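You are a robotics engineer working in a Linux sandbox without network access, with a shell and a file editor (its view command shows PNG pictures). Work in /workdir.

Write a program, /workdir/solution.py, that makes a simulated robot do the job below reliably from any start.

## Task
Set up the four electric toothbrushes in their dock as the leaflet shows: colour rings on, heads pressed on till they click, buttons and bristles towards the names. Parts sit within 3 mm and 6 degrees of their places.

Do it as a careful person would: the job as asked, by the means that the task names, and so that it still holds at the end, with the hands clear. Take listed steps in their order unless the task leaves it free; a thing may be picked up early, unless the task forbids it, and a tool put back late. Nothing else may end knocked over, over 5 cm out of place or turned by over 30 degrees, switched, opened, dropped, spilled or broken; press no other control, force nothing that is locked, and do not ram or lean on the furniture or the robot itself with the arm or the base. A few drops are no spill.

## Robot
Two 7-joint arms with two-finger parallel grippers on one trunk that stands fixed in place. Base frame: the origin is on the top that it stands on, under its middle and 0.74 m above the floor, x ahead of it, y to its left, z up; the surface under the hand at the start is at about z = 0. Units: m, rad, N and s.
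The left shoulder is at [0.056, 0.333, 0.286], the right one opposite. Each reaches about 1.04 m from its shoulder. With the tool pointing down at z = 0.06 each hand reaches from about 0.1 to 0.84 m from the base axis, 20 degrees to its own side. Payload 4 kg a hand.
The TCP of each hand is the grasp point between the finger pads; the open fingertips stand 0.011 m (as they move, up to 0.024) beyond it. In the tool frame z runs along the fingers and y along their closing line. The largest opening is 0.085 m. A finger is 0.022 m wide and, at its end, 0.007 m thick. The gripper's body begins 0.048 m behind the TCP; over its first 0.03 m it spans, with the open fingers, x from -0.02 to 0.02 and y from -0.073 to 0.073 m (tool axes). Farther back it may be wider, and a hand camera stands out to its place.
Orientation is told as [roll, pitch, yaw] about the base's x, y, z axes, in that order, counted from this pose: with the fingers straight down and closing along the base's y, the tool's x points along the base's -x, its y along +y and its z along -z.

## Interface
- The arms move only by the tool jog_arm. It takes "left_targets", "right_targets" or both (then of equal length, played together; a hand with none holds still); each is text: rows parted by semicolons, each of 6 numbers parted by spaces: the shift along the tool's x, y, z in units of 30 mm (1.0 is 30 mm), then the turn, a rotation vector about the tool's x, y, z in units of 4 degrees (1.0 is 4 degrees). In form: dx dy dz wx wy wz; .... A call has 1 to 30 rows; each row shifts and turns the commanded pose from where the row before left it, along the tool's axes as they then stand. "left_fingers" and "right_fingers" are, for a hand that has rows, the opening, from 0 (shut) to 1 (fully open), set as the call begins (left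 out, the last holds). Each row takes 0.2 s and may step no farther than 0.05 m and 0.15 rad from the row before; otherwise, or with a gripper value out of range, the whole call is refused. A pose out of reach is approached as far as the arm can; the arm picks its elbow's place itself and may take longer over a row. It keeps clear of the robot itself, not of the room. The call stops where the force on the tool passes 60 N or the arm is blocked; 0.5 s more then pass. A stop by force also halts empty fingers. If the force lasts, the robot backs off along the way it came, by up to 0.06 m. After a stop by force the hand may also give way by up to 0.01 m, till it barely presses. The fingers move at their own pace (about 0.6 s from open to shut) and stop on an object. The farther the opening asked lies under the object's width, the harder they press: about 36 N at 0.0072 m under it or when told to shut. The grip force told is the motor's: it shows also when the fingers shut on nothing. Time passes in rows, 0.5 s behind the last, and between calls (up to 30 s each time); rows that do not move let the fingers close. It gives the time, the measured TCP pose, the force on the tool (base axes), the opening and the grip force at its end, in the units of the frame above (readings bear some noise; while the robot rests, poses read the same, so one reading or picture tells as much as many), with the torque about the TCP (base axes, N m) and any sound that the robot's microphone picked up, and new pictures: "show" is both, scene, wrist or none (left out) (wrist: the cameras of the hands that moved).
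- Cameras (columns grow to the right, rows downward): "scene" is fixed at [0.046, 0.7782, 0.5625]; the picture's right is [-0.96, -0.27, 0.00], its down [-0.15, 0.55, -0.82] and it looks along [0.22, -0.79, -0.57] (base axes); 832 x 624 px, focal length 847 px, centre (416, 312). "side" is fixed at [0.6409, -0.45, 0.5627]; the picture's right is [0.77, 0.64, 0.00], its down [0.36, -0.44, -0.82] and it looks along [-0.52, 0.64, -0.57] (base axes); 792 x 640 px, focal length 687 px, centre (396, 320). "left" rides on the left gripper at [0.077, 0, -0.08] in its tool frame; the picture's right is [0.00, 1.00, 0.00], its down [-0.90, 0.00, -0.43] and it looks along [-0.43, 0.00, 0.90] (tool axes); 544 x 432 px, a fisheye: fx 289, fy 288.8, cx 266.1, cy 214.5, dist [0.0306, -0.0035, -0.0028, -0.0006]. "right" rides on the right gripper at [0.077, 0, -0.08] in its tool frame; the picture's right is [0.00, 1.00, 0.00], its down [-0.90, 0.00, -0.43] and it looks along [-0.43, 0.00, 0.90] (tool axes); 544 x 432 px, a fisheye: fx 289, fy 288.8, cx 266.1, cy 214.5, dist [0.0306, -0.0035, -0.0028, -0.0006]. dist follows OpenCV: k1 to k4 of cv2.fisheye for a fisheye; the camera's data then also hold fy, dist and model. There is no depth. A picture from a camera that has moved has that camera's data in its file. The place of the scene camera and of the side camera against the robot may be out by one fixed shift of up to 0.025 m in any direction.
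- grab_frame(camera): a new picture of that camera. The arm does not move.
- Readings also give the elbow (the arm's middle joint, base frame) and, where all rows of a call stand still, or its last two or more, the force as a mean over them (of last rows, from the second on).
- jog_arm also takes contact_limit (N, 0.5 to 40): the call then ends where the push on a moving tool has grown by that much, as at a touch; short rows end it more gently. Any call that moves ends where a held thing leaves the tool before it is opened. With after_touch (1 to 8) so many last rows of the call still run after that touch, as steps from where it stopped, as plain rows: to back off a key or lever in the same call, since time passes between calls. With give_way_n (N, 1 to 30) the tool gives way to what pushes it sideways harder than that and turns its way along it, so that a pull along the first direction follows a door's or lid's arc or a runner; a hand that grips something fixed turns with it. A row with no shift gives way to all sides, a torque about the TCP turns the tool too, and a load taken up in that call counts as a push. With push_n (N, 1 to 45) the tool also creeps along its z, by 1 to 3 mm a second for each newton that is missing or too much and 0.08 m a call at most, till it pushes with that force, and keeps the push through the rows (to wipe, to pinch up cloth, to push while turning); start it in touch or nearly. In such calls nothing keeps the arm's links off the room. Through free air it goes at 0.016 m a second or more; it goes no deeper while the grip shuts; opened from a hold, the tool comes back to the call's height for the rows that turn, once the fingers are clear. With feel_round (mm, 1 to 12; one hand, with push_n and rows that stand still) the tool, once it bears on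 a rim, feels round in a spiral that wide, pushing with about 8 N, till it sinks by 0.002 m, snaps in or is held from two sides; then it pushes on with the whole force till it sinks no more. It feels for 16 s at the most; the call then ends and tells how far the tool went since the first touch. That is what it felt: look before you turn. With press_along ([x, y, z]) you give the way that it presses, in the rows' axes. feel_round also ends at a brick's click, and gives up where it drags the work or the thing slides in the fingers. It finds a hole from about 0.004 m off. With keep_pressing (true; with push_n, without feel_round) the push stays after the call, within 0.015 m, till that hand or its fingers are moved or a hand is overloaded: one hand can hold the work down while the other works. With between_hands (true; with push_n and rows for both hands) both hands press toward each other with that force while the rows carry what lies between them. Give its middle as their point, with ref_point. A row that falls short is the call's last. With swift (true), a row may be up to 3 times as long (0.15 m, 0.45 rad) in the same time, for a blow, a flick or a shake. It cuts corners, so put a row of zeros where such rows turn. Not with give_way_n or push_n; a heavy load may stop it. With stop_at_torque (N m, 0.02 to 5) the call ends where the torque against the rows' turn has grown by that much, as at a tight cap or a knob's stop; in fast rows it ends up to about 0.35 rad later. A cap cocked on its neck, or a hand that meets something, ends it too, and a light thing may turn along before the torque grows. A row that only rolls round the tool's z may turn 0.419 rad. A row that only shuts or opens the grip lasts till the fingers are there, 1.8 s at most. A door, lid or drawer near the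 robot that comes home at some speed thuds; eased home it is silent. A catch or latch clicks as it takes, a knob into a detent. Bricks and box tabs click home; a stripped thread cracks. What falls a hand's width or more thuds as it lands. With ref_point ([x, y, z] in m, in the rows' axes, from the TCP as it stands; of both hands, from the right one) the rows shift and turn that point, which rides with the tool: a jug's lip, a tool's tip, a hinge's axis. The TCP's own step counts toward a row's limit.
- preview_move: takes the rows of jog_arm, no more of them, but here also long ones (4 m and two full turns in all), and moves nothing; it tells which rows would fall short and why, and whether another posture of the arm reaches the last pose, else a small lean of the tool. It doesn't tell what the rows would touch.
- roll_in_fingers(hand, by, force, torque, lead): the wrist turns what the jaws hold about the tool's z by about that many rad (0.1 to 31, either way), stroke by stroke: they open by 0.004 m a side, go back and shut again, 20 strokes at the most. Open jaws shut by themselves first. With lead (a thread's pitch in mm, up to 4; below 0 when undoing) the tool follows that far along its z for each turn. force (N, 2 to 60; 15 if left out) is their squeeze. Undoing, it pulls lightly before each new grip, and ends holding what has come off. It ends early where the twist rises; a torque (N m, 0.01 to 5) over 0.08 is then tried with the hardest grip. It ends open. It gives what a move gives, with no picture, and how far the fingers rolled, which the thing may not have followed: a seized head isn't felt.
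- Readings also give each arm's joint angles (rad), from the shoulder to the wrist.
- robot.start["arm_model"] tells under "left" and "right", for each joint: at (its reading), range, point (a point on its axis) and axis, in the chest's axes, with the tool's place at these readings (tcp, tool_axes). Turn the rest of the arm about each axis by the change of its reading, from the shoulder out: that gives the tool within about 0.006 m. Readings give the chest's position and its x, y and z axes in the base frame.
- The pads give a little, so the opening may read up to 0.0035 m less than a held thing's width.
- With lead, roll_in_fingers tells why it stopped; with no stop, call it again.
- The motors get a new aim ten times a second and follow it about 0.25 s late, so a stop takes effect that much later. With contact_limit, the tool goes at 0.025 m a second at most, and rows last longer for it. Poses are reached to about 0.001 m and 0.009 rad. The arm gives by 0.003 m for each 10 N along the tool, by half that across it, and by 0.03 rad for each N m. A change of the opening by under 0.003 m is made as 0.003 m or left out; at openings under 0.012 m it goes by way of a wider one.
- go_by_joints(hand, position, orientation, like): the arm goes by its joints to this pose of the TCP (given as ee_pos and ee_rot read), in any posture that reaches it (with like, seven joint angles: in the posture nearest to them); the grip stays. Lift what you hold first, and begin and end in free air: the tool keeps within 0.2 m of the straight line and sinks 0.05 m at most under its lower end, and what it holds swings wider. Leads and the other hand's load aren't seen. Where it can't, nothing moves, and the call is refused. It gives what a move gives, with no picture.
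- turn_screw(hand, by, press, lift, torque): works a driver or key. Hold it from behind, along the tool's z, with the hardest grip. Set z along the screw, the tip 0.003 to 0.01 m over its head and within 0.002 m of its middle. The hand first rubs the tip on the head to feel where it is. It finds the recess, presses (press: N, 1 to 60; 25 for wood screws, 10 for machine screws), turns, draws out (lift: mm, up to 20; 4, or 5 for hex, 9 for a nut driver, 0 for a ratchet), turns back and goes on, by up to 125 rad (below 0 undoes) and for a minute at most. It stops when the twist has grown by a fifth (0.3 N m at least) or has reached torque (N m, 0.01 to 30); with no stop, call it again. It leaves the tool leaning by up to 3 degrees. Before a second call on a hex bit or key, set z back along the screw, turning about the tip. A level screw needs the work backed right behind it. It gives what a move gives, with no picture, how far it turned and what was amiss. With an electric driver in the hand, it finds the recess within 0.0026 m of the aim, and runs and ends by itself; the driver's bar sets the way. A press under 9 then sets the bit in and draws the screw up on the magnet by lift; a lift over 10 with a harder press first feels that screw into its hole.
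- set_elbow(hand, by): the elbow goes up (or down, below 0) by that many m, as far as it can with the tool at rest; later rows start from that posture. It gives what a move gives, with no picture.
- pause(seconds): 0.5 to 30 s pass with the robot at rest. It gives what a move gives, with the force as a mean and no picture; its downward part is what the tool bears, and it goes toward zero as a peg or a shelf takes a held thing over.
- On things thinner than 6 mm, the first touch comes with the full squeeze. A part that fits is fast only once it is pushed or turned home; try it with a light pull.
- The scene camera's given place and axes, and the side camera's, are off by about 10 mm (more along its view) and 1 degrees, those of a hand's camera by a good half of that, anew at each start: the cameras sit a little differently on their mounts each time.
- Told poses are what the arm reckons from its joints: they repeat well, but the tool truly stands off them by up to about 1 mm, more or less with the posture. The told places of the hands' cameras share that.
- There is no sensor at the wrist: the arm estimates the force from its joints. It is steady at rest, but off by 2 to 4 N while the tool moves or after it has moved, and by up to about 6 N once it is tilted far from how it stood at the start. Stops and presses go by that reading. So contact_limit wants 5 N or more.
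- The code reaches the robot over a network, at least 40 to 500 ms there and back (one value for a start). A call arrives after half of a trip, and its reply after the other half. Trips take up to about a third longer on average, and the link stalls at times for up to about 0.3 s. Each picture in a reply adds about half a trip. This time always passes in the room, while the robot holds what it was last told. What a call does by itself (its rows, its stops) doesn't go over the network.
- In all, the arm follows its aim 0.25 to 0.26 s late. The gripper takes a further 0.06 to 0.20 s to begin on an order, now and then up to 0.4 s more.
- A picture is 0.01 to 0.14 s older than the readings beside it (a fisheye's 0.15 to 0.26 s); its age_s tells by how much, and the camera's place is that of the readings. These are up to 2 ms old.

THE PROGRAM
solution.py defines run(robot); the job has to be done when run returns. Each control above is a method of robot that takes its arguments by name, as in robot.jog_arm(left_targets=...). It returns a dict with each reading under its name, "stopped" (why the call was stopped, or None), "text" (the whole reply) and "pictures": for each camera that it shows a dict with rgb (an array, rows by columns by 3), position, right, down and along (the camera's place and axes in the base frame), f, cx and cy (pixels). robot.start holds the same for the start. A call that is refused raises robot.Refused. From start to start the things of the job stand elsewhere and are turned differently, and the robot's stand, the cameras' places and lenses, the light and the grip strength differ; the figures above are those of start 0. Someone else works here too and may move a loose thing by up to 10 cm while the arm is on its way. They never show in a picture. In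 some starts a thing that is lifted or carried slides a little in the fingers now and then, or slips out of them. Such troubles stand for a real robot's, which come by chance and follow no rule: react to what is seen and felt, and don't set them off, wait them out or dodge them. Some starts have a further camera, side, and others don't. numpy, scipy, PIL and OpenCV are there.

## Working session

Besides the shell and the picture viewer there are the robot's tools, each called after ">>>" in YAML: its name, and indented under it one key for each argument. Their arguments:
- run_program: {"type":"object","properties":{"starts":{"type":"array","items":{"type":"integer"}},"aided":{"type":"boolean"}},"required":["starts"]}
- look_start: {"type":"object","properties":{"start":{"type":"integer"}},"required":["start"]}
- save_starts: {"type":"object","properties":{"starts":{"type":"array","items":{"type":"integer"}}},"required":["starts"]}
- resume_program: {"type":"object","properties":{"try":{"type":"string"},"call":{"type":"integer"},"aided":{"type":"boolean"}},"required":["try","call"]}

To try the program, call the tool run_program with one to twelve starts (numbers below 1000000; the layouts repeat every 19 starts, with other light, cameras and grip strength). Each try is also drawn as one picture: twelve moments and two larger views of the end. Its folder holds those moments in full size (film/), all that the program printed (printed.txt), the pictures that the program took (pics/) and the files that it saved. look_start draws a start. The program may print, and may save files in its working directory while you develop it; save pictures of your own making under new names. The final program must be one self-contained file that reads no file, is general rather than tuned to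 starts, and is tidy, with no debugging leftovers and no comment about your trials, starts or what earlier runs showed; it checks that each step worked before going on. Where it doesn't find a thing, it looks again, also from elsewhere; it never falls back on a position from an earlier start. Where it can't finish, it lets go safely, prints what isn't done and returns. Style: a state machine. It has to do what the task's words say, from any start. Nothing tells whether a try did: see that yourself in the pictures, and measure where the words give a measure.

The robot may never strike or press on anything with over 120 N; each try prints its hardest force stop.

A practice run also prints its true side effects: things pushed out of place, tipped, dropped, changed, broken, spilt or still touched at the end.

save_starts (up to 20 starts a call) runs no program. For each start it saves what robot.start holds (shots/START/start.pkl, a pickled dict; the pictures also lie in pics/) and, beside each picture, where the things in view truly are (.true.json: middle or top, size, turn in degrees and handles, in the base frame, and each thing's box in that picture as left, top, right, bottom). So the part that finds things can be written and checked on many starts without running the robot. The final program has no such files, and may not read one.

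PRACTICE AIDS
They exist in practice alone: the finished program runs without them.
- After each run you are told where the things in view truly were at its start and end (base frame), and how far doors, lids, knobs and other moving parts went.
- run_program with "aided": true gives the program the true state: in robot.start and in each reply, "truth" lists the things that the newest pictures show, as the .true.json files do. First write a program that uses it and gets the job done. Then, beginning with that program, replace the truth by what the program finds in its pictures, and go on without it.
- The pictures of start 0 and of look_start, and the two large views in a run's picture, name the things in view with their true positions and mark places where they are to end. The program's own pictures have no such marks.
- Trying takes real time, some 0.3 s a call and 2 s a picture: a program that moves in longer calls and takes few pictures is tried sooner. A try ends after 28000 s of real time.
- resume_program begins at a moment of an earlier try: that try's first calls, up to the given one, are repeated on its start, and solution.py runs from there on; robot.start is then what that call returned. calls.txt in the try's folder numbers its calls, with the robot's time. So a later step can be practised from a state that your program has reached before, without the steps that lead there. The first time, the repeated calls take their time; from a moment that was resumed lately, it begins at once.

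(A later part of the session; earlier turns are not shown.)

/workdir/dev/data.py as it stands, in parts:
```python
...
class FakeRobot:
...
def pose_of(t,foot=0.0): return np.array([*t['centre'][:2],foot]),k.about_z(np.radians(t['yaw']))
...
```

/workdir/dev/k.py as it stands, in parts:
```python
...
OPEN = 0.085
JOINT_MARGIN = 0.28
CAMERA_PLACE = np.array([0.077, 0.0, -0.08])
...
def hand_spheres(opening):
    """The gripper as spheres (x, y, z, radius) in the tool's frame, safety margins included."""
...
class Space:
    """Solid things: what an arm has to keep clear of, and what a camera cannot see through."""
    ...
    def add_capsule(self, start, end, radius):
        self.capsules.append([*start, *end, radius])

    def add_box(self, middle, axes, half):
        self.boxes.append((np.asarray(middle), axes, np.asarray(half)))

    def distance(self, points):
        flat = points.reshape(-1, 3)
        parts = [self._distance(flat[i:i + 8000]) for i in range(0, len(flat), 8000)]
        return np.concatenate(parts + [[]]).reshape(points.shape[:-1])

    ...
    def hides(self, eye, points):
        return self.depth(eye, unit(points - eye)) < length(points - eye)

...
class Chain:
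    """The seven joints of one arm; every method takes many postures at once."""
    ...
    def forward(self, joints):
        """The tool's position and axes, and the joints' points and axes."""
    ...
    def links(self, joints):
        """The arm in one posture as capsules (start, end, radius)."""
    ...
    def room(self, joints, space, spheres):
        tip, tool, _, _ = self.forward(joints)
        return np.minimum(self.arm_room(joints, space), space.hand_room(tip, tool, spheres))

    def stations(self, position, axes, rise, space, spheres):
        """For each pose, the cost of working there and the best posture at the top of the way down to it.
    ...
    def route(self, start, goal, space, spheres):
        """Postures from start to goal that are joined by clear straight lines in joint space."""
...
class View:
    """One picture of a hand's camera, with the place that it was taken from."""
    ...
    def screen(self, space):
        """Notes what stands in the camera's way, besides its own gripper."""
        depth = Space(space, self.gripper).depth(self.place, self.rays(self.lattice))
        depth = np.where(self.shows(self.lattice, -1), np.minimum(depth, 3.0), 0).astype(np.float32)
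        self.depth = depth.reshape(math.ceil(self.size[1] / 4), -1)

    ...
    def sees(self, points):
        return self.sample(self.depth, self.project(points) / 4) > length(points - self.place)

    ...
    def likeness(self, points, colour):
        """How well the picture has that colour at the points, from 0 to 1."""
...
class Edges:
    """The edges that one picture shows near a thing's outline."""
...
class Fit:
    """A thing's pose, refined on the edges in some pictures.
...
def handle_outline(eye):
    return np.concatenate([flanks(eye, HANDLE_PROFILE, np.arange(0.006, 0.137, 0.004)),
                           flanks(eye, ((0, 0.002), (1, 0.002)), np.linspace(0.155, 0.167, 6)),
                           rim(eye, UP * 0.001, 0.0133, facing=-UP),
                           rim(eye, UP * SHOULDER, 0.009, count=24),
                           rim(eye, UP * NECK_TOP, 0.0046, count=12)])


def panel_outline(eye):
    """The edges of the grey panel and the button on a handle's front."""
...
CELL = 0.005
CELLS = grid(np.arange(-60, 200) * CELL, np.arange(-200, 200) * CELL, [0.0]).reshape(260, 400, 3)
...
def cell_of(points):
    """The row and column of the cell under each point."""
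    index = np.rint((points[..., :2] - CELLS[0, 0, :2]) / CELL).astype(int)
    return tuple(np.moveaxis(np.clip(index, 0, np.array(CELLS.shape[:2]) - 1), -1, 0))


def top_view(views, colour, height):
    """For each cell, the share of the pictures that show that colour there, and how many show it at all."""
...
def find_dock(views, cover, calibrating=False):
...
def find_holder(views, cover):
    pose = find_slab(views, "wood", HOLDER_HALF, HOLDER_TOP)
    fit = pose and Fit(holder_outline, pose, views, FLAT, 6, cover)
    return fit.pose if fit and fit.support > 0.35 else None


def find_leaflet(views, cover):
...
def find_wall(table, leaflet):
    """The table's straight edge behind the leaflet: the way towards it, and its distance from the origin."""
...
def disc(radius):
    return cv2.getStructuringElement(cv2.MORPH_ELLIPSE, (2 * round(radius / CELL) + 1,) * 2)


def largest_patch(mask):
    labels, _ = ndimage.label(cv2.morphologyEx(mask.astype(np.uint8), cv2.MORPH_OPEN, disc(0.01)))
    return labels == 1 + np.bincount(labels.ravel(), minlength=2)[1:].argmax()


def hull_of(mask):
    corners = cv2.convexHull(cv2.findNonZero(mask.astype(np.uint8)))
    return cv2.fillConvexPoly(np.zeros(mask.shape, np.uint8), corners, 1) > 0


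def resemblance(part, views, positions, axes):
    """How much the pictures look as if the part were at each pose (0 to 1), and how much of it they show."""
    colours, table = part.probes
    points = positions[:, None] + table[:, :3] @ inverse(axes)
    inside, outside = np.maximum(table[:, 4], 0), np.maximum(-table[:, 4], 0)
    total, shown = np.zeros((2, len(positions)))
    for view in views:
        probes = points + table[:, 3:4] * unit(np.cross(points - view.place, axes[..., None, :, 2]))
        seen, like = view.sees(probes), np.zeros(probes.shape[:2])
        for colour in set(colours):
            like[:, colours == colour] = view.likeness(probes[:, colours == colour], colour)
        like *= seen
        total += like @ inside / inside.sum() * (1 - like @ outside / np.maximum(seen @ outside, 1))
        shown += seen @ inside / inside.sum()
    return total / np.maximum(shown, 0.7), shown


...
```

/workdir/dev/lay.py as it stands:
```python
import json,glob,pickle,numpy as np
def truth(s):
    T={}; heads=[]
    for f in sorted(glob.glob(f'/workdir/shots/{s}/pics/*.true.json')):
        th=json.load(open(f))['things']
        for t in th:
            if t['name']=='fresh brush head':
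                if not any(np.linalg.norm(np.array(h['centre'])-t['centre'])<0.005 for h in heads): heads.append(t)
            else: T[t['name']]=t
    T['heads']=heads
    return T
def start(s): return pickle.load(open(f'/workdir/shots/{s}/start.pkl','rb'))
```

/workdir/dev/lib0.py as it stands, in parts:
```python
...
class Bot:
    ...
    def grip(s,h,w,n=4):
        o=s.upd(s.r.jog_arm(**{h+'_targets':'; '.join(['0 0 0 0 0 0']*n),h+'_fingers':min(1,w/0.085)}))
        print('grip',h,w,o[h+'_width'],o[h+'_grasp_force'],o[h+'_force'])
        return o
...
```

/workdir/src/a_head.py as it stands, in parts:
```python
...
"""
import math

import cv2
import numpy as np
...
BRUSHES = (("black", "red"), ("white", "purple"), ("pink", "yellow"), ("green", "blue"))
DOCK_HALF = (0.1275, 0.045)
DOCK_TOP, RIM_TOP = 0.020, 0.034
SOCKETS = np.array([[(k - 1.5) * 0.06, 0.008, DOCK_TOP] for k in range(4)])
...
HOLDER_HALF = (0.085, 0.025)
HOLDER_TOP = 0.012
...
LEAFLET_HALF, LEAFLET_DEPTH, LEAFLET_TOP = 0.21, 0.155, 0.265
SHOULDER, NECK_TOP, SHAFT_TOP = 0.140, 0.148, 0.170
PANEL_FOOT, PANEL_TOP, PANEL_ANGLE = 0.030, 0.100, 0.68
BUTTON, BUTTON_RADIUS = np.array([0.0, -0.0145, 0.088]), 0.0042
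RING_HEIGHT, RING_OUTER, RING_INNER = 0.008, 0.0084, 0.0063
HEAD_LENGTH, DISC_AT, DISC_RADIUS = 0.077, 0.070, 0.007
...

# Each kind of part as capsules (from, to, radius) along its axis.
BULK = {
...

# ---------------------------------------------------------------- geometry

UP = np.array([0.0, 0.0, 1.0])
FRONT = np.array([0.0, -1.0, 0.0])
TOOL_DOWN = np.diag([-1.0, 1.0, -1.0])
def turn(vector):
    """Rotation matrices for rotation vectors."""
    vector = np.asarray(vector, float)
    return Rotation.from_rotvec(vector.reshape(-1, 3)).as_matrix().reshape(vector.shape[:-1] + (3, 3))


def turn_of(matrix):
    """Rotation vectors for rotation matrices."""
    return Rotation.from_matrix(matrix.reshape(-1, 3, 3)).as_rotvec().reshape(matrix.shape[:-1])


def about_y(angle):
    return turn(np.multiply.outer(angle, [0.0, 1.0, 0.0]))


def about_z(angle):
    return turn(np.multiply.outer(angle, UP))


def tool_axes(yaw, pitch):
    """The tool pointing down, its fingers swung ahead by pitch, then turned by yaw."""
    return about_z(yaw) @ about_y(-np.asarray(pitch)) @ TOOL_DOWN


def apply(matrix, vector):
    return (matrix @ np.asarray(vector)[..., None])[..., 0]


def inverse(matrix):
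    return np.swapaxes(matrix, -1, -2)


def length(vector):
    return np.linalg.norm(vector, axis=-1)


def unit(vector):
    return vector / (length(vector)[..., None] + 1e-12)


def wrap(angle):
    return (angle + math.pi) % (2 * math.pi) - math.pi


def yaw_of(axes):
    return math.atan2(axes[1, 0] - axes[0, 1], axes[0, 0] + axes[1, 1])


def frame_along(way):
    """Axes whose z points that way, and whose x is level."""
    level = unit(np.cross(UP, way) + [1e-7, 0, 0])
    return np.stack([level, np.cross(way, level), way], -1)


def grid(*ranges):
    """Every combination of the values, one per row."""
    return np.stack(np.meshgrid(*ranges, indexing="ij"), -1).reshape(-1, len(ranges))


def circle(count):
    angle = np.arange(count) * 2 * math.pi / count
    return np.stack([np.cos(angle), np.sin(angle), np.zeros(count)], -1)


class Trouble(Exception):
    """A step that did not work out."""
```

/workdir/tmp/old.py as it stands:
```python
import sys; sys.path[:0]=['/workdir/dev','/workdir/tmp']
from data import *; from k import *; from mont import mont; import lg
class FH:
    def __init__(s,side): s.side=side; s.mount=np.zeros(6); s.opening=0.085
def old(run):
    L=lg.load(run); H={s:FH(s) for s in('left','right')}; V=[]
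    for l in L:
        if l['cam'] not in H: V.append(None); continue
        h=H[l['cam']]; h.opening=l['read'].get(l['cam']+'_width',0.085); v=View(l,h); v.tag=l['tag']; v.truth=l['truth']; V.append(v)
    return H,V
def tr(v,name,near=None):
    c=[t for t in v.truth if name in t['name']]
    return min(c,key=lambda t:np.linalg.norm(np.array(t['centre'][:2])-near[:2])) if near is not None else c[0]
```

View /workdir/tmp/a.png

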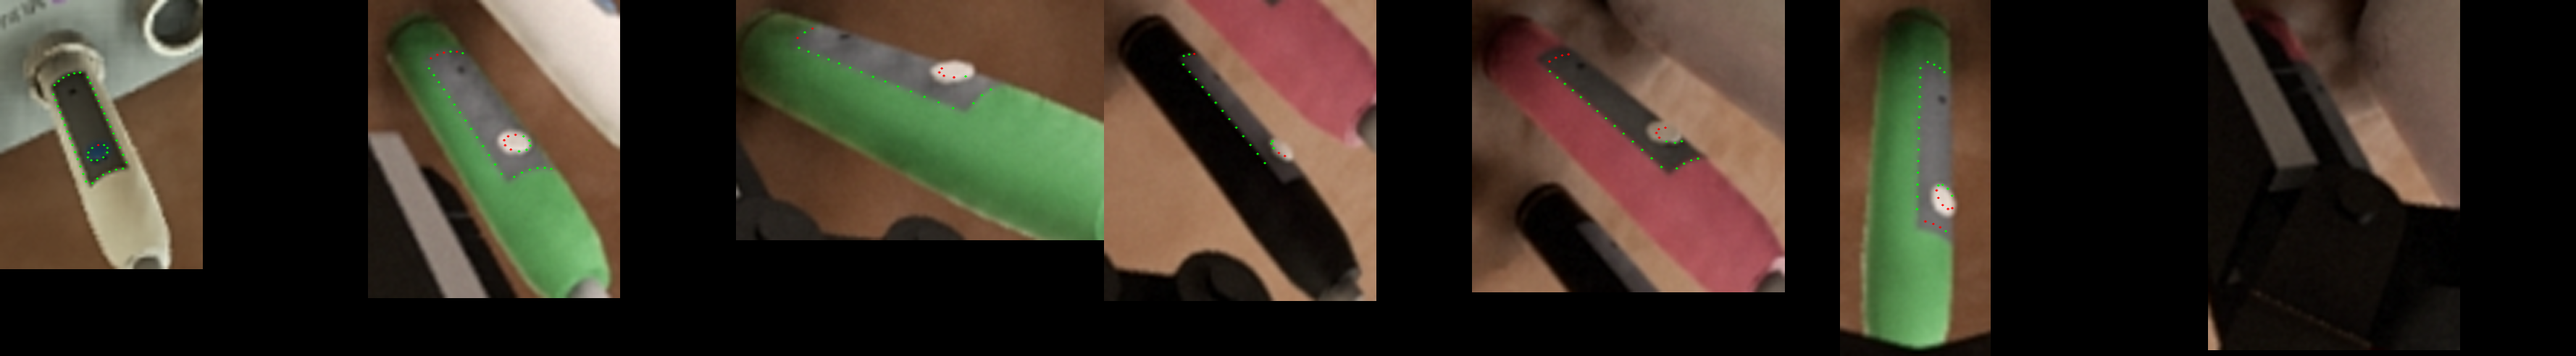

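```bash
cd /workdir && python3 - <<'E'
import re
s=open('src/a_head.py').read()
s=s.replace('PANEL_FOOT, PANEL_TOP, PANEL_ANGLE = 0.030, 0.100, 0.68','PANEL_FOOT, PANEL_TOP, PANEL_ANGLE = 0.029, 0.101, 0.68').replace('0.088]), 0.0042','0.088]), 0.0049')
a=s.index('# Each kind of part as capsules'); b=s.index('# ---------------------------------------------------------------- geometry')
s=s[:a]+s[b:]
s=s.replace('import math\n','import math\nfrom enum import Enum\n')
s=s.replace('''def length(vector):''','''def compose(pose, local):
    """A pose that is given in another pose's frame."""
    return pose[0] + apply(pose[1], local[0]), pose[1] @ local[1]


def undo(pose):
    return -apply(inverse(pose[1]), pose[0]), inverse(pose[1])


def raised(pose, height):
    return pose[0] + height * UP, pose[1]


def length(vector):''')
open('src/a_head.py','w').write(s)

s=open('src/f_find.py').read()
s=s[:s.index('def resemblance(')].rstrip()+'\n'
open('src/f_find.py','w').write(s)
E
cat > src/c_hand.py <<'E'
# ---------------------------------------------------------------- motion

class Hand:
    """One arm with its gripper and camera."""

    def __init__(self, robot, side):
        self.robot, self.side = robot, side
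        self.chain = Chain(robot.start, side)
        self.inward = -1 if side == "left" else 1
        self.rest = np.array([0.3 * self.inward, -0.4, 0, 0.4, 0, 1.6, 0]) * self.chain.signs
        self.mount = np.zeros(6)
        self.table_tint = np.array([0.31, -0.29, 4.6])
        self.offsets = []
        self.note(robot.start)
        self.aim = self.pose

    def note(self, reply):
        """Takes in the readings of a reply; poses are told in the frame that the camera's place is told in."""
        read = {key[len(self.side) + 1:]: value for key, value in reply.items() if key.startswith(self.side + "_")}
        self.joints = np.array(read["joint angles"])
        self.opening = read["width"]
        self.force = np.array(read.get("mean force", read["force"]))
        self.clicked = any(line.startswith("heard") and ("snap" in line or "click" in line)
                           for line in reply.get("text", "").splitlines())
        position = np.array(read["ee_pos"])
        axes = Rotation.from_euler("xyz", read["ee_rot"]).as_matrix() @ TOOL_DOWN
        picture = reply.get("pictures", {}).get(self.side)
        if picture is not None:
            self.view = View(picture, self)
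            seen_position, seen_axes = self.view.tool
            self.offsets.append([*(seen_position - position), *turn_of(seen_axes @ axes.T)])
        offset = np.median(self.offsets[-9:], 0) if self.offsets else np.zeros(6)
        self.pose = position + offset[:3], turn(offset[3:]) @ axes

    @property
    def resting(self):
        return np.abs(self.joints - self.rest)[:4].max() < 0.35

    def _rows(self, pose, step):
        start, start_axes = self.aim
        shift, spin = pose[0] - start, turn_of(start_axes.T @ pose[1])
        count = max(1, math.ceil(length(shift) / step), math.ceil(length(spin) / min(0.14, 6 * step)))
        return [[*shift @ start_axes @ turn(spin * i / count) / count / 0.03, *np.degrees(spin / count) / 4]
                for i in range(count)]

    def _targets(self, rows):
        return {self.side + "_targets": "; ".join(" ".join(f"{value:.5f}" for value in row) for row in rows)}

    def _call(self, control, **arguments):
        """Tells whether the call ended at a touch that it was to stop at; any other stop is trouble."""
        try:
            reply = control(**arguments)
        except self.robot.Refused as refusal:
            raise Trouble(f"a move was refused: {refusal}") from None
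        self.note(reply)
        stopped = reply["stopped"]
        if stopped:
            self.aim = self.pose
            if not ("contact_limit" in arguments and "asked" in stopped):
                raise Trouble(stopped)
        return bool(stopped)

    def can_reach(self, pose):
        return "fall short" not in self.robot.preview_move(**self._targets(self._rows(pose, 0.045)))["text"]

    def glide(self, pose, step=0.035, touch=None, look=False):
        """Goes straight to a pose. With touch, ends at that force and tells whether it did."""
        rows = self._rows(pose, step) + [[0] * 6] * (3 if look else 0)
        for i in range(0, len(rows), 30):
            options = {"contact_limit": touch} if touch else {}
            if look and i + 30 >= len(rows):
                options["show"] = "wrist"
            if self._call(self.robot.jog_arm, **self._targets(rows[i:i + 30]), **options):
                return True
        astray = length(self.pose[0] - pose[0]) > 0.002 or length(turn_of(self.pose[1].T @ pose[1])) > 0.02
        self.aim = self.pose if astray else pose
        return False

    def wait(self):
        self._call(self.robot.jog_arm, **self._targets([[0] * 6] * 3))

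    def look(self):
        self._call(self.robot.jog_arm, **self._targets([[0] * 6] * 2), show="wrist")

    def fingers(self, opening):
        self._call(self.robot.jog_arm, **self._targets([[0] * 6]), **{self.side + "_fingers": opening / OPEN})

    def push_home(self, floor, force):
        """Pushes straight down in small steps, up to that force or down to that height; tells whether it clicked."""
        start, unloaded = self.pose[0], self.force[2]
        clicked = self.clicked
        while not clicked and self.force[2] - unloaded < force and self.pose[0][2] > floor:
            drift = (self.pose[0] - start) * (1, 1, 0)
            goal = self.aim[0] - 0.6 * drift - 0.002 * UP, self.aim[1]
            self._call(self.robot.jog_arm, **self._targets(self._rows(goal, 0.001) + [[0] * 6] * 2))
            self.aim, clicked = goal, self.clicked
        eased = raised(self.aim, 0.0003 * max(self.force[2] - unloaded, 0))
        self._call(self.robot.jog_arm, **self._targets(self._rows(eased, 0.004)))
        self.aim = eased
        return clicked

    def travel(self, goal, space, spheres):
        """Goes to a posture by a clear way that keeps as high over the table as its ends allow."""
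        tips, tools, _, _ = self.chain.forward(np.array([self.joints, goal]))
        lowest = (tips[:, 2:] + tools[:, 2] @ spheres[:, :3].T - spheres[:, 3]).min()
        space = Space(space)
        space.add_box(np.zeros(3), np.eye(3), (2, 2, min(lowest - 0.015, CRUISE - 0.025)))
        stops = self.chain.route(self.joints, goal, space, spheres)
        for start, end in zip(stops, stops[1:]):
            for joints in self._legs(start, end):
                position, axes, _, _ = self.chain.forward(joints)
                angles = Rotation.from_matrix(axes @ TOOL_DOWN).as_euler("xyz")
                self._call(self.robot.go_by_joints, hand=self.side, position=position.tolist(),
                           orientation=angles.tolist(), like=joints.tolist())
                self.aim = self.pose

    def _legs(self, start, end):
        """Cuts a line in joint space into legs along which the tool goes nearly straight."""
        tips = self.chain.forward(np.linspace(start, end, 13))[0]
        sags = min(tips[0, 2], tips[-1, 2]) - tips[:, 2].min() > 0.02
        if length(tips - np.linspace(tips[0], tips[-1], 13)).max() < 0.1 and not sags:
            return [end]
        return self._legs(start, (start + end) / 2) + self._legs((start + end) / 2, end)
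E
sed -i 's/^JOINT_MARGIN = 0.28/JOINT_MARGIN = 0.28\nCRUISE, LEAST_RISE = 0.21, 0.095/' src/b_kin.py
cat > src/g_parts.py <<'E'


# ---------------------------------------------------------------- the parts

YAWS = np.radians(np.arange(0, 360, 15))
PITCHES = np.radians([0, -15, 15, -30, 30, -45, 45, -60, 60])


def probe_table(*groups):
    """Probes as colours and rows of point, offset across the line of sight, and weight (below 0: not that colour)."""
    rows = [(colour, [*point, aside, weight]) for colour, points, offsets, weight in groups
            for point in points for aside in offsets]
    return np.array([colour for colour, _ in rows]), np.array([row for _, row in rows])


def on_axis(*heights):
    return np.outer(heights, UP)


class Part:
    """One of the things to be put in place; pose is where it was last seen.

    Each kind tells: bulk (capsules along its axis: from, to, radius), the height and width at which it is held,
    how deep the pads bite and how far the fingers open for it, the height of its seat over the socket's floor,
    and how far above the seat it can still be stuck (entry) or is surely in (snug).
    """

    rolls = (0.0,)

    def __init__(self, slot):
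        self.slot = slot
        self.pose = None
        self.lost = True
        self.tries = 0

    def settle(self, pose):
        """Notes the part at a new place."""
        self.pose, self.lost = pose, False

    @property
    def upright(self):
        return self.pose[1][2, 2] > 0.9

    def capsules(self, pose):
        return [(pose[0] + low * pose[1][:, 2], pose[0] + high * pose[1][:, 2], radius)
                for low, high, radius in self.bulk]

    def spheres(self, pose):
        return np.array([[*centre, radius + 0.004] for start, end, radius in self.capsules(pose)
                         for centre in np.linspace(start, end, 2 + int(length(end - start) / 0.015))])

    def resemblance(self, views, positions, axes, cover=None):
        """How much the pictures look as if the part were at each pose, and how much of it they show, summed."""
        colours, table = self.probes
        points = positions[:, None] + table[:, :3] @ inverse(axes)
        inside, outside = np.maximum(table[:, 4], 0), np.maximum(-table[:, 4], 0)
        total, shown = np.zeros((2, len(positions)))
        for view in views:
            probes = points + table[:, 3:4] * unit(np.cross(points - view.place, axes[..., None, :, 2]))
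            seen, like = view.sees(probes), np.zeros(probes.shape[:2])
            if cover:
                seen &= ~cover.hides(view.place, probes.reshape(-1, 3)).reshape(seen.shape)
            for colour in set(colours):
                like[:, colours == colour] = view.likeness(probes[:, colours == colour], colour)
            like *= seen
            total += like @ inside / inside.sum() * (1 - like @ outside / np.maximum(seen @ outside, 1))
            shown += seen @ inside / inside.sum()
        return total, shown

    def stances(self, lying):
        """The ways that the part can rest on a spot, as offset and axes."""
        if not lying:
            return [(np.zeros(3), about_z(roll)) for roll in self.rolls]
        middle, radius = (self.bulk[0][0] + self.bulk[0][1]) / 2, self.bulk[0][2]
        frames = [about_z(yaw) @ about_y(math.pi / 2) @ about_z(roll) for yaw in YAWS for roll in self.rolls]
        return [(radius * UP - middle * axes[:, 2], axes) for axes in frames]

    def grips(self):
        """The tool's poses in the part's frame, by yaw and pitch, and the cost of each."""
        up = self.pose[1][2]
        yaw, pitch = np.meshgrid(YAWS + (0 if self.upright else math.atan2(up[1], up[0])), PITCHES, indexing="ij")
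        axes = tool_axes(yaw, pitch)
        ahead, aside, down = np.moveaxis(up @ axes, -1, 0)
        spare = (self.hold if self.upright else self.bulk[0][2]) - 0.002
        share = np.minimum(spare / (0.011 * np.abs(ahead) + self.bite * np.abs(down) + 1e-9), 1)
        pad = np.stack([-0.011 * (1 - share) * np.sign(ahead.round(1)), 0 * share, 0.0235 - self.bite * share], -1)
        cost = np.where((np.abs(aside) < 0.2) & (down < -0.45), 2.0 * np.abs(pitch), np.inf)
        return (self.hold * UP - apply(axes, pad), axes), cost


class Handle(Part):
    bulk = ((0.0135, 0.115, 0.0135), (0.115, 0.138, 0.0105), (0.138, 0.167, 0.004))
    hold, width, bite, opening = 0.111, 0.0256, 0.0065, 0.046
    seat, entry, snug = 0.0, RIM_TOP - DOCK_TOP, 0.006
    twists = np.where(YAWS == 0, 0, 6 + np.abs(wrap(YAWS)))

    def __init__(self, slot):
        super().__init__(slot)
        colour = BRUSHES[slot][0]
        self.name = colour + " handle"
        self.probes = probe_table((colour, on_axis(0.010, 0.022, 0.105, 0.118, 0.130), [0], 1),
                                  (colour, on_axis(0.045, 0.080), [-0.009, 0.009], 0.5),
                                  (colour, on_axis(0.020, 0.060, 0.110), [-0.021, 0.021], -1))

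    def settle(self, pose):
        super().settle(pose)
        self.yaw_doubt = math.inf
        self.votes = np.zeros(len(YAWS))

    def outline(self, eye):
        if self.yaw_doubt < 1:
            return np.concatenate([handle_outline(eye), panel_outline(eye)])
        return handle_outline(eye)

    def seek_front(self, view, cover):
        """Lets a picture vote on the way that the panel faces, and takes that way once it is plain."""
        reach = 1.0 + 0.5 / length(view.place - self.pose[0] - 0.07 * self.pose[1][:, 2])
        for i, yaw in enumerate(YAWS):
            found = Edges(view, panel_outline, (self.pose[0], self.pose[1] @ about_z(yaw)), reach, cover).found
            self.votes[i] += found.sum() - 2 * (~found).sum()
        if self.votes.max() > 22:
            self.pose = self.pose[0], self.pose[1] @ about_z(YAWS[self.votes.argmax()])
            self.votes = np.roll(self.votes, -self.votes.argmax())
            self.yaw_doubt = 0.2


class Ring(Part):
    bulk = ((0.0039, 0.0041, RING_OUTER),)
    hold, width, bite, opening = 0.006, 0.0164, 0.0065, 0.036
    seat, entry, snug = SHOULDER, SHAFT_TOP - SHOULDER, 0.004
    twists = np.zeros(len(YAWS))
    yaw_doubt = 0.0
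    outline = staticmethod(ring_outline)

    def __init__(self, slot):
        super().__init__(slot)
        colour = BRUSHES[slot][1]
        self.name = colour + " ring"
        self.probes = probe_table((colour, 0.0072 * circle(8) + 0.006 * UP, [0], 1),
                                  (colour, 0.018 * circle(8) + 0.004 * UP, [0], -1))


class Head(Part):
    bulk = ((0.007, 0.060, 0.007), (0.068, 0.070, 0.0085))
    hold, width, bite, opening = DISC_AT, 0.0132, 0.0085, 0.026
    seat, entry, snug = NECK_TOP, SHAFT_TOP - NECK_TOP, 0.017
    twists = np.where(YAWS == 0, 0, np.inf)
    rolls = YAWS[::3]
    outline = staticmethod(head_outline)
    probes = probe_table(("white", on_axis(0.010, 0.022, 0.036, 0.050), [0], 1),
                         ("bristle", on_axis(DISC_AT) + 0.008 * FRONT, [-0.002, 0.002], 2),
                         ("white", on_axis(0.012, 0.040), [-0.013, 0.013], -1))

    def __init__(self, slot):
        super().__init__(slot)
        self.name = f"head of the {BRUSHES[slot][0]} brush"
        self.home = False

    def settle(self, pose):
        super().settle(pose)
        self.yaw_doubt = 0.3

    def grips(self):
        """A standing head is pinched by the edge of its disc, a lying one as it lies."""
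        (position, axes), cost = super().grips()
        closing = axes[..., 1]
        across = closing @ FRONT
        cost = cost + np.where(self.upright & (np.abs(across) > 0.1), np.inf, 0)
        return (position + 0.004 * across[..., None] * closing, axes), cost
E
cat > src/h_scene.py <<'E'


# ---------------------------------------------------------------- the scene

WORKPLACE = np.array([0.3, 0.0, 0.0])


def camera_mast():
    mast = Space()
    mast.add_capsule((0, 0, 0.09), (-0.17, 0, 0.8), 0.018)
    mast.add_capsule((0, 0, 0.01), (0, 0, 0.02), 0.045)
    mast.add_box((-0.0175, 0, 0.075), np.eye(3), (0.0925, 0.03, 0.025))
    return mast


class Scene:
    """What is known of the table and the things on it."""

    def __init__(self, hands):
        self.hands = hands
        self.parts = [kind(slot) for kind in (Handle, Ring, Head) for slot in range(4)]
        self.held = None
        self.dock = self.holder = self.table = None
        self.screens = camera_mast()
        self.room = Space()
        self.room.add_box((0.6, 0, 0), np.eye(3), (0.45, 1, 0.27))
        self.room.add_box((0.9, 0, 0), np.eye(3), (0.33, 1, 0.55))

    # ---- solid things

    def slabs(self):
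        space = Space()
        for pose, half, top in ((self.dock, DOCK_HALF, RIM_TOP), (self.holder, HOLDER_HALF, 0.028)):
            if pose:
                space.add_box(pose[0], pose[1], (*half, top))
        return space

    def others(self, *but):
        """The parts that stand about, but for the given ones."""
        space = Space()
        for part in self.parts:
            if not part.lost and part is not self.held and part not in but:
                for capsule in part.capsules(part.pose):
                    space.add_capsule(*capsule)
        return space

    def cover(self, *but):
        """The parts, held or not, that may hide the given ones."""
        space = self.others(*but)
        if self.held and self.held not in but:
            for capsule in self.held.capsules(self.held.pose):
                space.add_capsule(*capsule)
        return space

    def obstacles(self, hand, *but, resting=True):
        """All that the hand has to keep clear of, with the other arm at rest or as it stands."""
        space = Space(self.screens, self.room, self.slabs(), self.others(*but))
        other, = (each for each in self.hands if each is not hand)
        for link in other.chain.links(other.rest if resting else other.joints):
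            space.add_capsule(*link)
        return space

    def columns(self):
        space = Space(self.screens)
        for hand in self.hands:
            space.add_capsule(*hand.chain.links(hand.rest)[0])
        return space

    # ---- taking in pictures

    def take(self, hand):
        """The hand's newest picture, with a note of what stood in its way."""
        view = hand.view
        view.arms = Space()
        for each in self.hands:
            for link in each.chain.links(each.joints)[:4 if each is hand else 6]:
                view.arms.add_capsule(*link)
        view.screen(Space(view.arms, self.screens))
        return view

    def chart(self, views):
        """Finds the furniture, and how the cameras sit on the hands; tells whether all was found."""
        dock = find_dock(views, None, calibrating=True)
        leaflet, holder = find_leaflet(views, None), find_holder(views, None)
        if not (dock and leaflet and holder):
            return False
        self.dock, self.holder = dock, holder
        slope = np.array([0, LEAFLET_DEPTH, LEAFLET_TOP])
        tilt = turn((math.atan2(LEAFLET_TOP, LEAFLET_DEPTH), 0, 0))
        self.screens = camera_mast()
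        self.screens.add_box(*compose(leaflet, (slope / 2 - 0.004 * tilt[:, 2], tilt)),
                             (LEAFLET_HALF, length(slope) / 2, 0.004))
        self.screens.add_box(*compose(leaflet, (-0.1 * FRONT, np.eye(3))), (LEAFLET_HALF, 0.1, 0.004))
        for view in views:
            view.screen(Space(view.arms, self.screens))
        self._chart_room(views, leaflet)
        return True

    def _chart_room(self, views, leaflet):
        """Notes the table, the wall behind it, and whatever else covers much of it, which is taken to be tall."""
        share, count = top_view(views, "table", 0.0)
        bare = largest_patch((share * count > 0.8) & (share > 0.3))
        way, far = find_wall(bare, leaflet)
        across, behind, _ = np.moveaxis((CELLS - leaflet[0]) @ leaflet[1], -1, 0)
        tall = ~bare & (CELLS @ way > far - 0.35) & (Space(self.columns(), self.slabs()).distance(CELLS) > 0.06)
        tall &= (np.abs(across) > LEAFLET_HALF + 0.12) | (behind > 0.3)
        tall = cv2.morphologyEx(tall.astype(np.uint8), cv2.MORPH_OPEN, disc(0.035)) > 0
        gap = ndimage.distance_transform_edt(~tall) * CELL - 0.025
        self.table = hull_of(bare) & (CELLS @ way < far - 0.02) & ~tall
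        self.room = Space()
        self.room.fields = [lambda points: far - 0.01 - points @ way,
                            lambda points: np.maximum(gap[cell_of(points)], points[:, 2] - 0.55)]

    def spots(self, views):
        """The places on the table, the dock and the holder where something may stand."""
        share, count = top_view(views, "table", 0.0)
        odd = cv2.dilate(((share < 0.55) & (count > 0)).astype(np.uint8), disc(0.005)) > 0
        spots = CELLS[odd & self.table]
        spots = spots[np.minimum(self.columns().distance(spots), self.columns().distance(spots + 0.08 * UP)) > 0.01]
        for pose, half, top in ((self.dock, DOCK_HALF, DOCK_TOP), (self.holder, HOLDER_HALF, HOLDER_TOP)):
            spots[(np.abs((spots - pose[0]) @ pose[1])[:, :2] < half).all(1), 2] = top
        return spots

    def find(self, part, views, spots, lying):
        """Looks for a part on the spots; tells how sure it is (0 to 1), and the likeliest pose."""
        for other in self.parts:
            if type(other) is type(part) and other is not part and not other.lost:
                spots = spots[length((spots - other.pose[0])[:, :2]) > 0.02]
        stances = part.stances(lying)

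        def score(positions, axes):
            total, shown = part.resemblance(views, positions, axes)
            return total / (shown + 0.15 * len(views) + 0.1)

        scores = np.array([score(spots + offset, axes) for offset, axes in stances])
        nearby = grid(*[np.arange(-2, 3) * CELL / 4] * 2, [0.0])
        best = (0.0, None)
        for _ in range(4):
            if scores.max(initial=0) < 0.1:
                break
            stance, spot = np.unravel_index(scores.argmax(), scores.shape)
            offset, axes = stances[stance]
            finer = score(spots[spot] + offset + nearby, axes)
            part.settle((spots[spot] + offset + nearby[finer > 0.95 * finer.max()].mean(0), axes))
            fit = self.fit(part, views, 0.006)
            best = max(best, (finer.max() * fit.support, fit.pose), key=lambda found: found[0])
            scores[:, length(spots - spots[spot]) < 0.025] = 0
        part.lost = True
        return best

    def fit(self, part, views, doubt):
        """The part's pose where it rests, as the pictures' edges tell it."""
        roll = max(min(part.yaw_doubt, 0.3) if part.yaw_doubt < 1 else 0, 1e-4)
        if part.upright:
            frame, spread = np.eye(3), (doubt, doubt, 0.0005, 0.003, 0.003, roll)
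        else:
            frame, spread = frame_along(part.pose[1][:, 2]), (doubt, 0.002, doubt, 0.06, 0.12, roll)
        middle = part.pose[0] + part.hold / 2 * part.pose[1][:, 2]
        nearest = min(length(view.place - middle) for view in views)
        return Fit(part.outline, part.pose, views, spread, np.clip(200 * doubt / nearest, 2, 10), self.cover(part),
                   frame, middle)

    def measure(self, part, view, doubt=0.006):
        """Refines the part's pose on one picture; tells whether the picture bore it out."""
        fit = self.fit(part, [view], doubt)
        if fit.support < 0.35 or fit.count < 20:
            return False
        part.pose = fit.pose
        if part.yaw_doubt > 1:
            part.seek_front(view, self.cover(part))
            if part.yaw_doubt < 1:
                return self.measure(part, view, 0.002)
        elif part.yaw_doubt:
            part.yaw_doubt = fit.doubt[5]
        return True

    def observe(self, view):
        """Marks the parts as lost that the picture should show but does not; tells whether all are there."""
        missing = []
        for part in self.parts:
            if not part.lost and part is not self.held and length(part.pose[0] - view.place) < 0.5:
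                positions = part.pose[0] + grid([-0.003, 0, 0.003], [-0.003, 0, 0.003], [0])
                total, shown = part.resemblance([view], positions, part.pose[1], self.cover(part))
                if shown.min() > 0.75 and (total / shown).max() < 0.12:
                    missing.append(part)
        for part in missing:
            part.lost = True
        return not missing

    # ---- goals

    def goal(self, part):
        """Where the part belongs: rings and heads go by their handle as it stands."""
        socket = compose(self.dock, (SOCKETS[part.slot], np.eye(3)))
        if not part.seat:
            return socket
        handle = self.parts[part.slot].pose
        top = handle[0] + part.seat * handle[1][:, 2]
        return np.append(top[:2], socket[0][2] + part.seat), socket[1]

    def seated(self, part):
        if part.lost or not part.upright:
            return False
        miss = part.pose[0] - self.goal(part)[0]
        return length(miss[:2]) < 0.005 and abs(miss[2]) < part.snug

    def twist(self, part):
        return abs(wrap(yaw_of(part.pose[1]) - yaw_of(self.dock[1]))) if part.twists.any() else 0.0

    def free_spot(self):
        """A clear place on the table, handy for both arms."""
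        spots = CELLS[self.table][::5]
        clear = Space(self.columns(), self.room, self.slabs(), self.others()).distance(spots + 0.05 * UP)
        return spots[(length(spots - WORKPLACE) - 5 * np.minimum(clear, 0.09)).argmin()], np.eye(3)


# ---------------------------------------------------------------- planning

class Station:
    """Tool poses at which a hand is to work: for each its cost, its rise, and the posture at the top of that."""

    def __init__(self, hand, poses, wanted, foot, space, spheres):
        self.cost, self.rise = np.full(wanted.shape, np.inf), np.zeros(wanted.shape)
        self.top = np.zeros(wanted.shape + (7,))
        for rise, extra in ((max(CRUISE - foot, LEAST_RISE), 0), (LEAST_RISE, 2)):
            open_ = wanted & np.isinf(self.cost)
            if open_.any() and not (extra and rise == self.rise.max()):
                cost, self.top[open_] = hand.chain.stations(poses[0][open_], poses[1][open_], rise, space, spheres)
                self.cost[open_], self.rise[open_] = cost + extra, rise


class Transfer:
    """The best way for a hand to take a part and bring it to a goal, turned by one of the twists at their cost."""

    def __init__(self, scene, hand, part, goal, twists):
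        self.hand, self.part, self.goal, self.twists = hand, part, goal, twists
        space, spheres = scene.obstacles(hand, part), hand_spheres(part.opening)
        grips, cost = part.grips()
        pick = Station(hand, compose(part.pose, grips), np.isfinite(cost), part.pose[0][2], space, spheres)
        steps = np.arange(len(YAWS))
        total = (cost + pick.cost)[:, None] + twists[steps - steps[:, None]][..., None]
        space = scene.obstacles(hand, part, scene.parts[part.slot])
        place = Station(hand, compose(goal, grips), np.isfinite(total).any(0), goal[0][2], space, spheres)
        total = total + place.cost
        yaw, _, pitch = best = np.unravel_index(total.argmin(), total.shape)
        self.cost = total[best] + hand.resting
        self.grip = grips[0][yaw, pitch], grips[1][yaw, pitch]
        self.top, self.rise = pick.top[yaw, pitch], pick.rise[yaw, pitch]
E
cat src/*.py > dev/k.py
cat > tmp/t13.py <<'E'
from old import *
import lay,time,k
def scene_of(s):
    T=lay.truth(s); r=FakeRobot(); r.start=lay.start(s); H=[Hand(r,x) for x in('left','right')]
    sc=Scene(H); sc.dock=pose_of(T['toothbrush dock']); hp=pose_of(T['heads'][0])
    hs=[pose_of(x,0.012) for x in T['heads']]; hs=[(p-a@FRONT*0.002,a) for p,a in hs]
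    sc.holder=pose_of(T['brush head holder'])
    L=pose_of(T['leaflet']); L=(L[0]+L[1]@FRONT*0.0965,L[1])
    slope=np.array([0,LEAFLET_DEPTH,LEAFLET_TOP]); tilt=turn((math.atan2(LEAFLET_TOP,LEAFLET_DEPTH),0,0))
    sc.screens.add_box(*compose(L,(slope/2-0.004*tilt[:,2],tilt)),(LEAFLET_HALF,length(slope)/2,0.004))
    turned=abs(wrap(yaw_of(L[1])+math.pi/4))<0.35
    way,far=(np.array([.7071,.7071,0]),0.555) if turned else (np.array([1.,0,0]),0.70)
    sc.room=Space(); sc.room.fields=[lambda p: far-0.01-p@way]
    for p in sc.parts:
        if isinstance(p,Handle): p.settle(pose_of(T[BRUSHES[p.slot][0]+' toothbrush handle']))
        elif isinstance(p,Ring): p.settle(pose_of(T[BRUSHES[p.slot][1]+' brush ring']))
        else: p.settle(hs[p.slot])
    for h in H: h.joints=h.rest.copy()
    return sc,turned
if __name__=='__main__':
  for s in map(int,sys.argv[1:]):
    sc,turned=scene_of(s); t=time.time(); o=f'{s}{"T" if turned else ""}:'
    for st in range(3):
        todo=sc.parts[4*st:4*st+4]
        while todo:
            b=min((Transfer(sc,h,p,sc.goal(p),p.twists) for p in todo for h in sc.hands),key=lambda x:x.cost)
            pit=np.degrees(math.acos(min(1,-b.grip[1][2,2])))
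            o+=f' {b.part.slot}{b.hand.side[0]}{b.cost:.1f}'+(f'/p{pit:.0f}' if pit>1 else '')+('/lo' if b.rise<0.1 else '')
            b.part.pose=b.goal; todo.remove(b.part)
            for h in sc.hands: h.joints=b.top if h is b.hand else h.rest.copy()
        o+=' |'
    print(o,f'{time.time()-t:.0f}s',flush=True)
E
cd tmp; export OPENBLAS_NUM_THREADS=1; (python3 t13.py 0 1 2 3 4 5 6 7 8 > o1.txt 2>&1 &) ; python3 t13.py 9 10 11 12 13 14 15 16 17 18 > o2.txt 2>&1; cat o1.txt o2.txt
```

```text
Traceback (most recent call last):
  File "/workdir/tmp/t13.py", line 22, in <module>
    sc,turned=scene_of(s); t=time.time(); o=f'{s}{"T" if turned else ""}:'
              ~~~~~~~~^^^
  File "/workdir/tmp/t13.py", line 7, in scene_of
    sc.holder=pose_of(T['brush head holder'])
                      ~^^^^^^^^^^^^^^^^^^^^^
KeyError: 'brush head holder'
```

```bash
cd /workdir/tmp; sleep 100; cat o1.txt; sed -i "s/sc.holder=pose_of(T\['brush head holder'\])/sc.holder=(np.mean([p for p,a in hs],0)*[1,1,0],hs[0][1])/" t13.py; export OPENBLAS_NUM_THREADS=1; python3 t13.py 9 10 11 12 13 14 15 16 17 18 > o2.txt 2>&1; cat o1.txt o2.txt
```

```text
0: 1l2.6/p15 3l2.7/p30 0l6.8/p45/lo 2r7.3/p30/lo | 3r0.2 1r0.5 2r1.4/p15 0l1.5 | 0l2.2 1l2.5 2l2.4 3l1.2 | 16s
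1: 1r1.8/p15 2r1.1/p15 3r3.5/p30 0r5.2/p30/lo | 3r0.8 0r0.9/p15 1r1.4/p15 2l3.1/p30 | 0l2.1 1l2.4 2l2.7 3l1.1 | 17s
2T: 3r1.6 2r1.4/p15 0r1.4/p15 1l2.2/p15 | 0l1.2/p15 3r1.2 2r0.7 1l3.5 | 2r3.2 3r0.3 1r2.4 0r0.6 | 14s
Traceback (most recent call last):
  File "/workdir/tmp/t13.py", line 22, in <module>
    sc,turned=scene_of(s); t=time.time(); o=f'{s}{"T" if turned else ""}:'
              ~~~~~~~~^^^
  File "/workdir/tmp/t13.py", line 7, in scene_of
    sc.holder=pose_of(T['brush head holder'])
                      ~^^^^^^^^^^^^^^^^^^^^^
KeyError: 'brush head holder'
0: 1l2.6/p15 3l2.7/p30 0l6.8/p45/lo 2r7.3/p30/lo | 3r0.2 1r0.5 2r1.4/p15 0l1.5 | 0l2.2 1l2.5 2l2.4 3l1.2 | 16s
1: 1r1.8/p15 2r1.1/p15 3r3.5/p30 0r5.2/p30/lo | 3r0.8 0r0.9/p15 1r1.4/p15 2l3.1/p30 | 0l2.1 1l2.4 2l2.7 3l1.1 | 17s
2T: 3r1.6 2r1.4/p15 0r1.4/p15 1l2.2/p15 | 0l1.2/p15 3r1.2 2r0.7 1l3.5 | 2r3.2 3r0.3 1r2.4 0r0.6 | 14s
Traceback (most recent call last):
  File "/workdir/tmp/t13.py", line 22, in <module>
    sc,turned=scene_of(s); t=time.time(); o=f'{s}{"T" if turned else ""}:'
              ~~~~~~~~^^^
  File "/workdir/tmp/t13.py", line 7, in scene_of
    sc.holder=pose_of(T['brush head holder'])
                      ~^^^^^^^^^^^^^^^^^^^^^
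KeyError: 'brush head holder'
9: 2r1.3 3r0.6 1r0.9 0r1.5/p15 | 1r0.4 2r0.7 3r1.3/p15 0l2.2/p15 | 0l2.6 1l4.4/lo 3r4.6/p15 2r1.8/p15 | 18s
10: 1r1.7/p15 2r1.9/p30 0r3.4/p15/lo 3r6.1/p60 | 3r0.3 1r0.4 0r0.7 2r2.6/p15 | 0r3.1 3l3.3 2l2.1 1l0.6 | 10s
11: 2r1.6 1r0.7 3r0.9/p15 0r1.7/p15 | 1l1.3 0l0.8 3l1.1/p15 2l1.8/p30 | 0l2.0 1l2.1 2l2.3 3l1.2 | 18s
12T: 0r1.3 1r0.7 3r1.2 2l1.6 | 1l0.4 0l0.7/p15 2l0.8/p15 3r1.2 | 3r1.9 2r2.4 1r2.3 0r1.5 | 19s
13: 1r1.8 0r1.0 3r1.1/p15 2r2.5/p15 | 3r0.2 0l1.1 2l0.5 1r4.0 | 1l3.1 0l0.6 2l2.3 3l2.4/p15 | 13s
14T: 1l1.8/p15 0l1.2/p15 3l2.4/p30 2l10.9/p15 | 0l0.7/p15 2r1.3 1r0.5 3r1.8/p30 | 1r2.1 0r0.3 3r2.2 2r0.3 | 18s
15: 1r2.0/p15 2r1.4/p15 0r2.2/p15 3l3.2/p15 | 3l0.3 1l0.4 0l0.7 2l1.6 | 0l1.9 1l2.2 2l2.3 3l0.7 | 15s
16: 3l1.4 1l1.8/p15 0r3.1/p15 2r5.2/p15 | 2r0.3 3l1.4 1l0.7 0l1.3/p15 | 3l2.0 0l2.3 2l2.4 1l0.5 | 15s
17T: 3l1.4 2l0.8 0l1.4/p15 1l1.4/p15 | 1l1.4/p30 3r2.0/p15 2r1.3/p15 0l3.4/p15 | 3r3.1 2r2.4 1r2.8 0r1.0 | 13s
18T: 2l1.8/p15 0l0.8/p15 1l1.6/p15 3l1.7/p15 | 3r1.1 2r0.4 1r0.8 0r1.2/p15 | 3r2.0 2r2.1 1r2.3 0r0.8 | 14s
```

```bash
cd /workdir/tmp; export OPENBLAS_NUM_THREADS=1; (python3 t13.py 3 4 5 6 7 8 > o1.txt 2>&1 &); cat > t14.py <<'E'
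from t13 import *
import itertools,functools
for s in map(int,sys.argv[1:]):
    sc,turned=scene_of(s); P=sc.parts[:4]; orig=[p.pose for p in P]
    @functools.cache
    def c(i,done):
        for j,p in enumerate(P): p.pose=sc.goal(p) if j in done else orig[j]
        return min(Transfer(sc,h,P[i],sc.goal(P[i]),P[i].twists).cost for h in sc.hands)-1
    r=sorted((sum(x:=[c(i,frozenset(o[:n])) for n,i in enumerate(o)]),o,np.round(x,1)) for o in itertools.permutations(range(4)))
    print(s,'first',[round(c(i,frozenset()),1) for i in range(4)],'best',r[0][1:], 'worst',r[-1][1:],flush=True)
E
python3 t14.py 0 1 10 14 16; cat o1.txt
```

```text
0 first [np.float64(4.3), np.float64(1.6), np.float64(2.9), np.float64(3.5)] best ((0, 1, 2, 3), array([4.3, 2.3, 2.9, 2.6])) worst ((3, 2, 1, 0), array([3.5, 6.3, 1.4, 6.8]))
1 first [np.float64(1.7), np.float64(0.8), np.float64(1.0), np.float64(3.5)] best ((0, 1, 2, 3), array([1.7, 0.9, 1. , 3.5])) worst ((3, 2, 1, 0), array([3.5, 1.2, 1.2, 5.2]))
10 first [np.float64(1.8), np.float64(0.7), np.float64(1.8), np.float64(6.1)] best ((0, 1, 2, 3), array([1.8, 0.9, 2.1, 6.1])) worst ((1, 3, 0, 2), array([0.7, 6.3, 3.3, 3.1]))
14 first [np.float64(1.1), np.float64(0.8), np.float64(4.9), np.float64(2.4)] best ((0, 2, 3, 1), array([1.1, 4.9, 4.5, 1.2])) worst ((0, 1, 3, 2), array([ 1.1,  1.2,  2.4, 10.9]))
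16 first [np.float64(1.6), np.float64(1.0), np.float64(4.9), np.float64(0.4)] best ((0, 1, 2, 3), array([1.6, 1. , 5. , 0.4])) worst ((3, 2, 1, 0), array([0.4, 5.2, 1.4, 2.1]))
3: 2r1.5 1r1.2/p15 0r2.3/p15 3r2.0/p15 | 1r0.5 3r0.8 2r1.2/p15 0r1.3/p15 | 1l3.3 0l0.6 2l2.8 3l4.6/p15/lo | 14s
4: 1r1.8 3r0.9 2r1.5/p15 0r1.8/p15 | 0r0.6 1r1.0 2l2.2/p15 3l1.3/p15 | 0l2.0 1l2.4 2l2.6 3r2.1/p15 | 16s
5: 1r1.9/p15 3r2.3/p45 0l6.6/p45/lo 2l6.0/p45 | 2l1.8/p15 1r1.9/p15 3r1.0 0r4.4/p30 | 2r3.0 3l1.7 1l3.8/p15 0l2.5/p15 | 12s
6T: 1l1.7/p15 0l1.5/p15 2l1.6/p15 3l3.2/p15 | 3r1.2 2r0.9 0r1.3/p15 1r1.4/p15 | 2r2.0 3r0.3 1r2.2 0r0.9 | 17s
7: 1r4.8/p15/lo 2r4.5/p15/lo 0r5.5/p15 3r5.2/lo | 0r0.2 2r0.5 3r0.6 1r2.5/p30 | 0r2.9 3l3.2 2l2.8 1l1.1 | 14s
8T: 1l1.5 3l0.7 0l0.8 2l12.1/p45 | 3r1.3 2r0.6 1r1.1/p15 0r1.9/p30 | 3r1.9 2r2.2 1r2.5 0r1.3 | 19s
```

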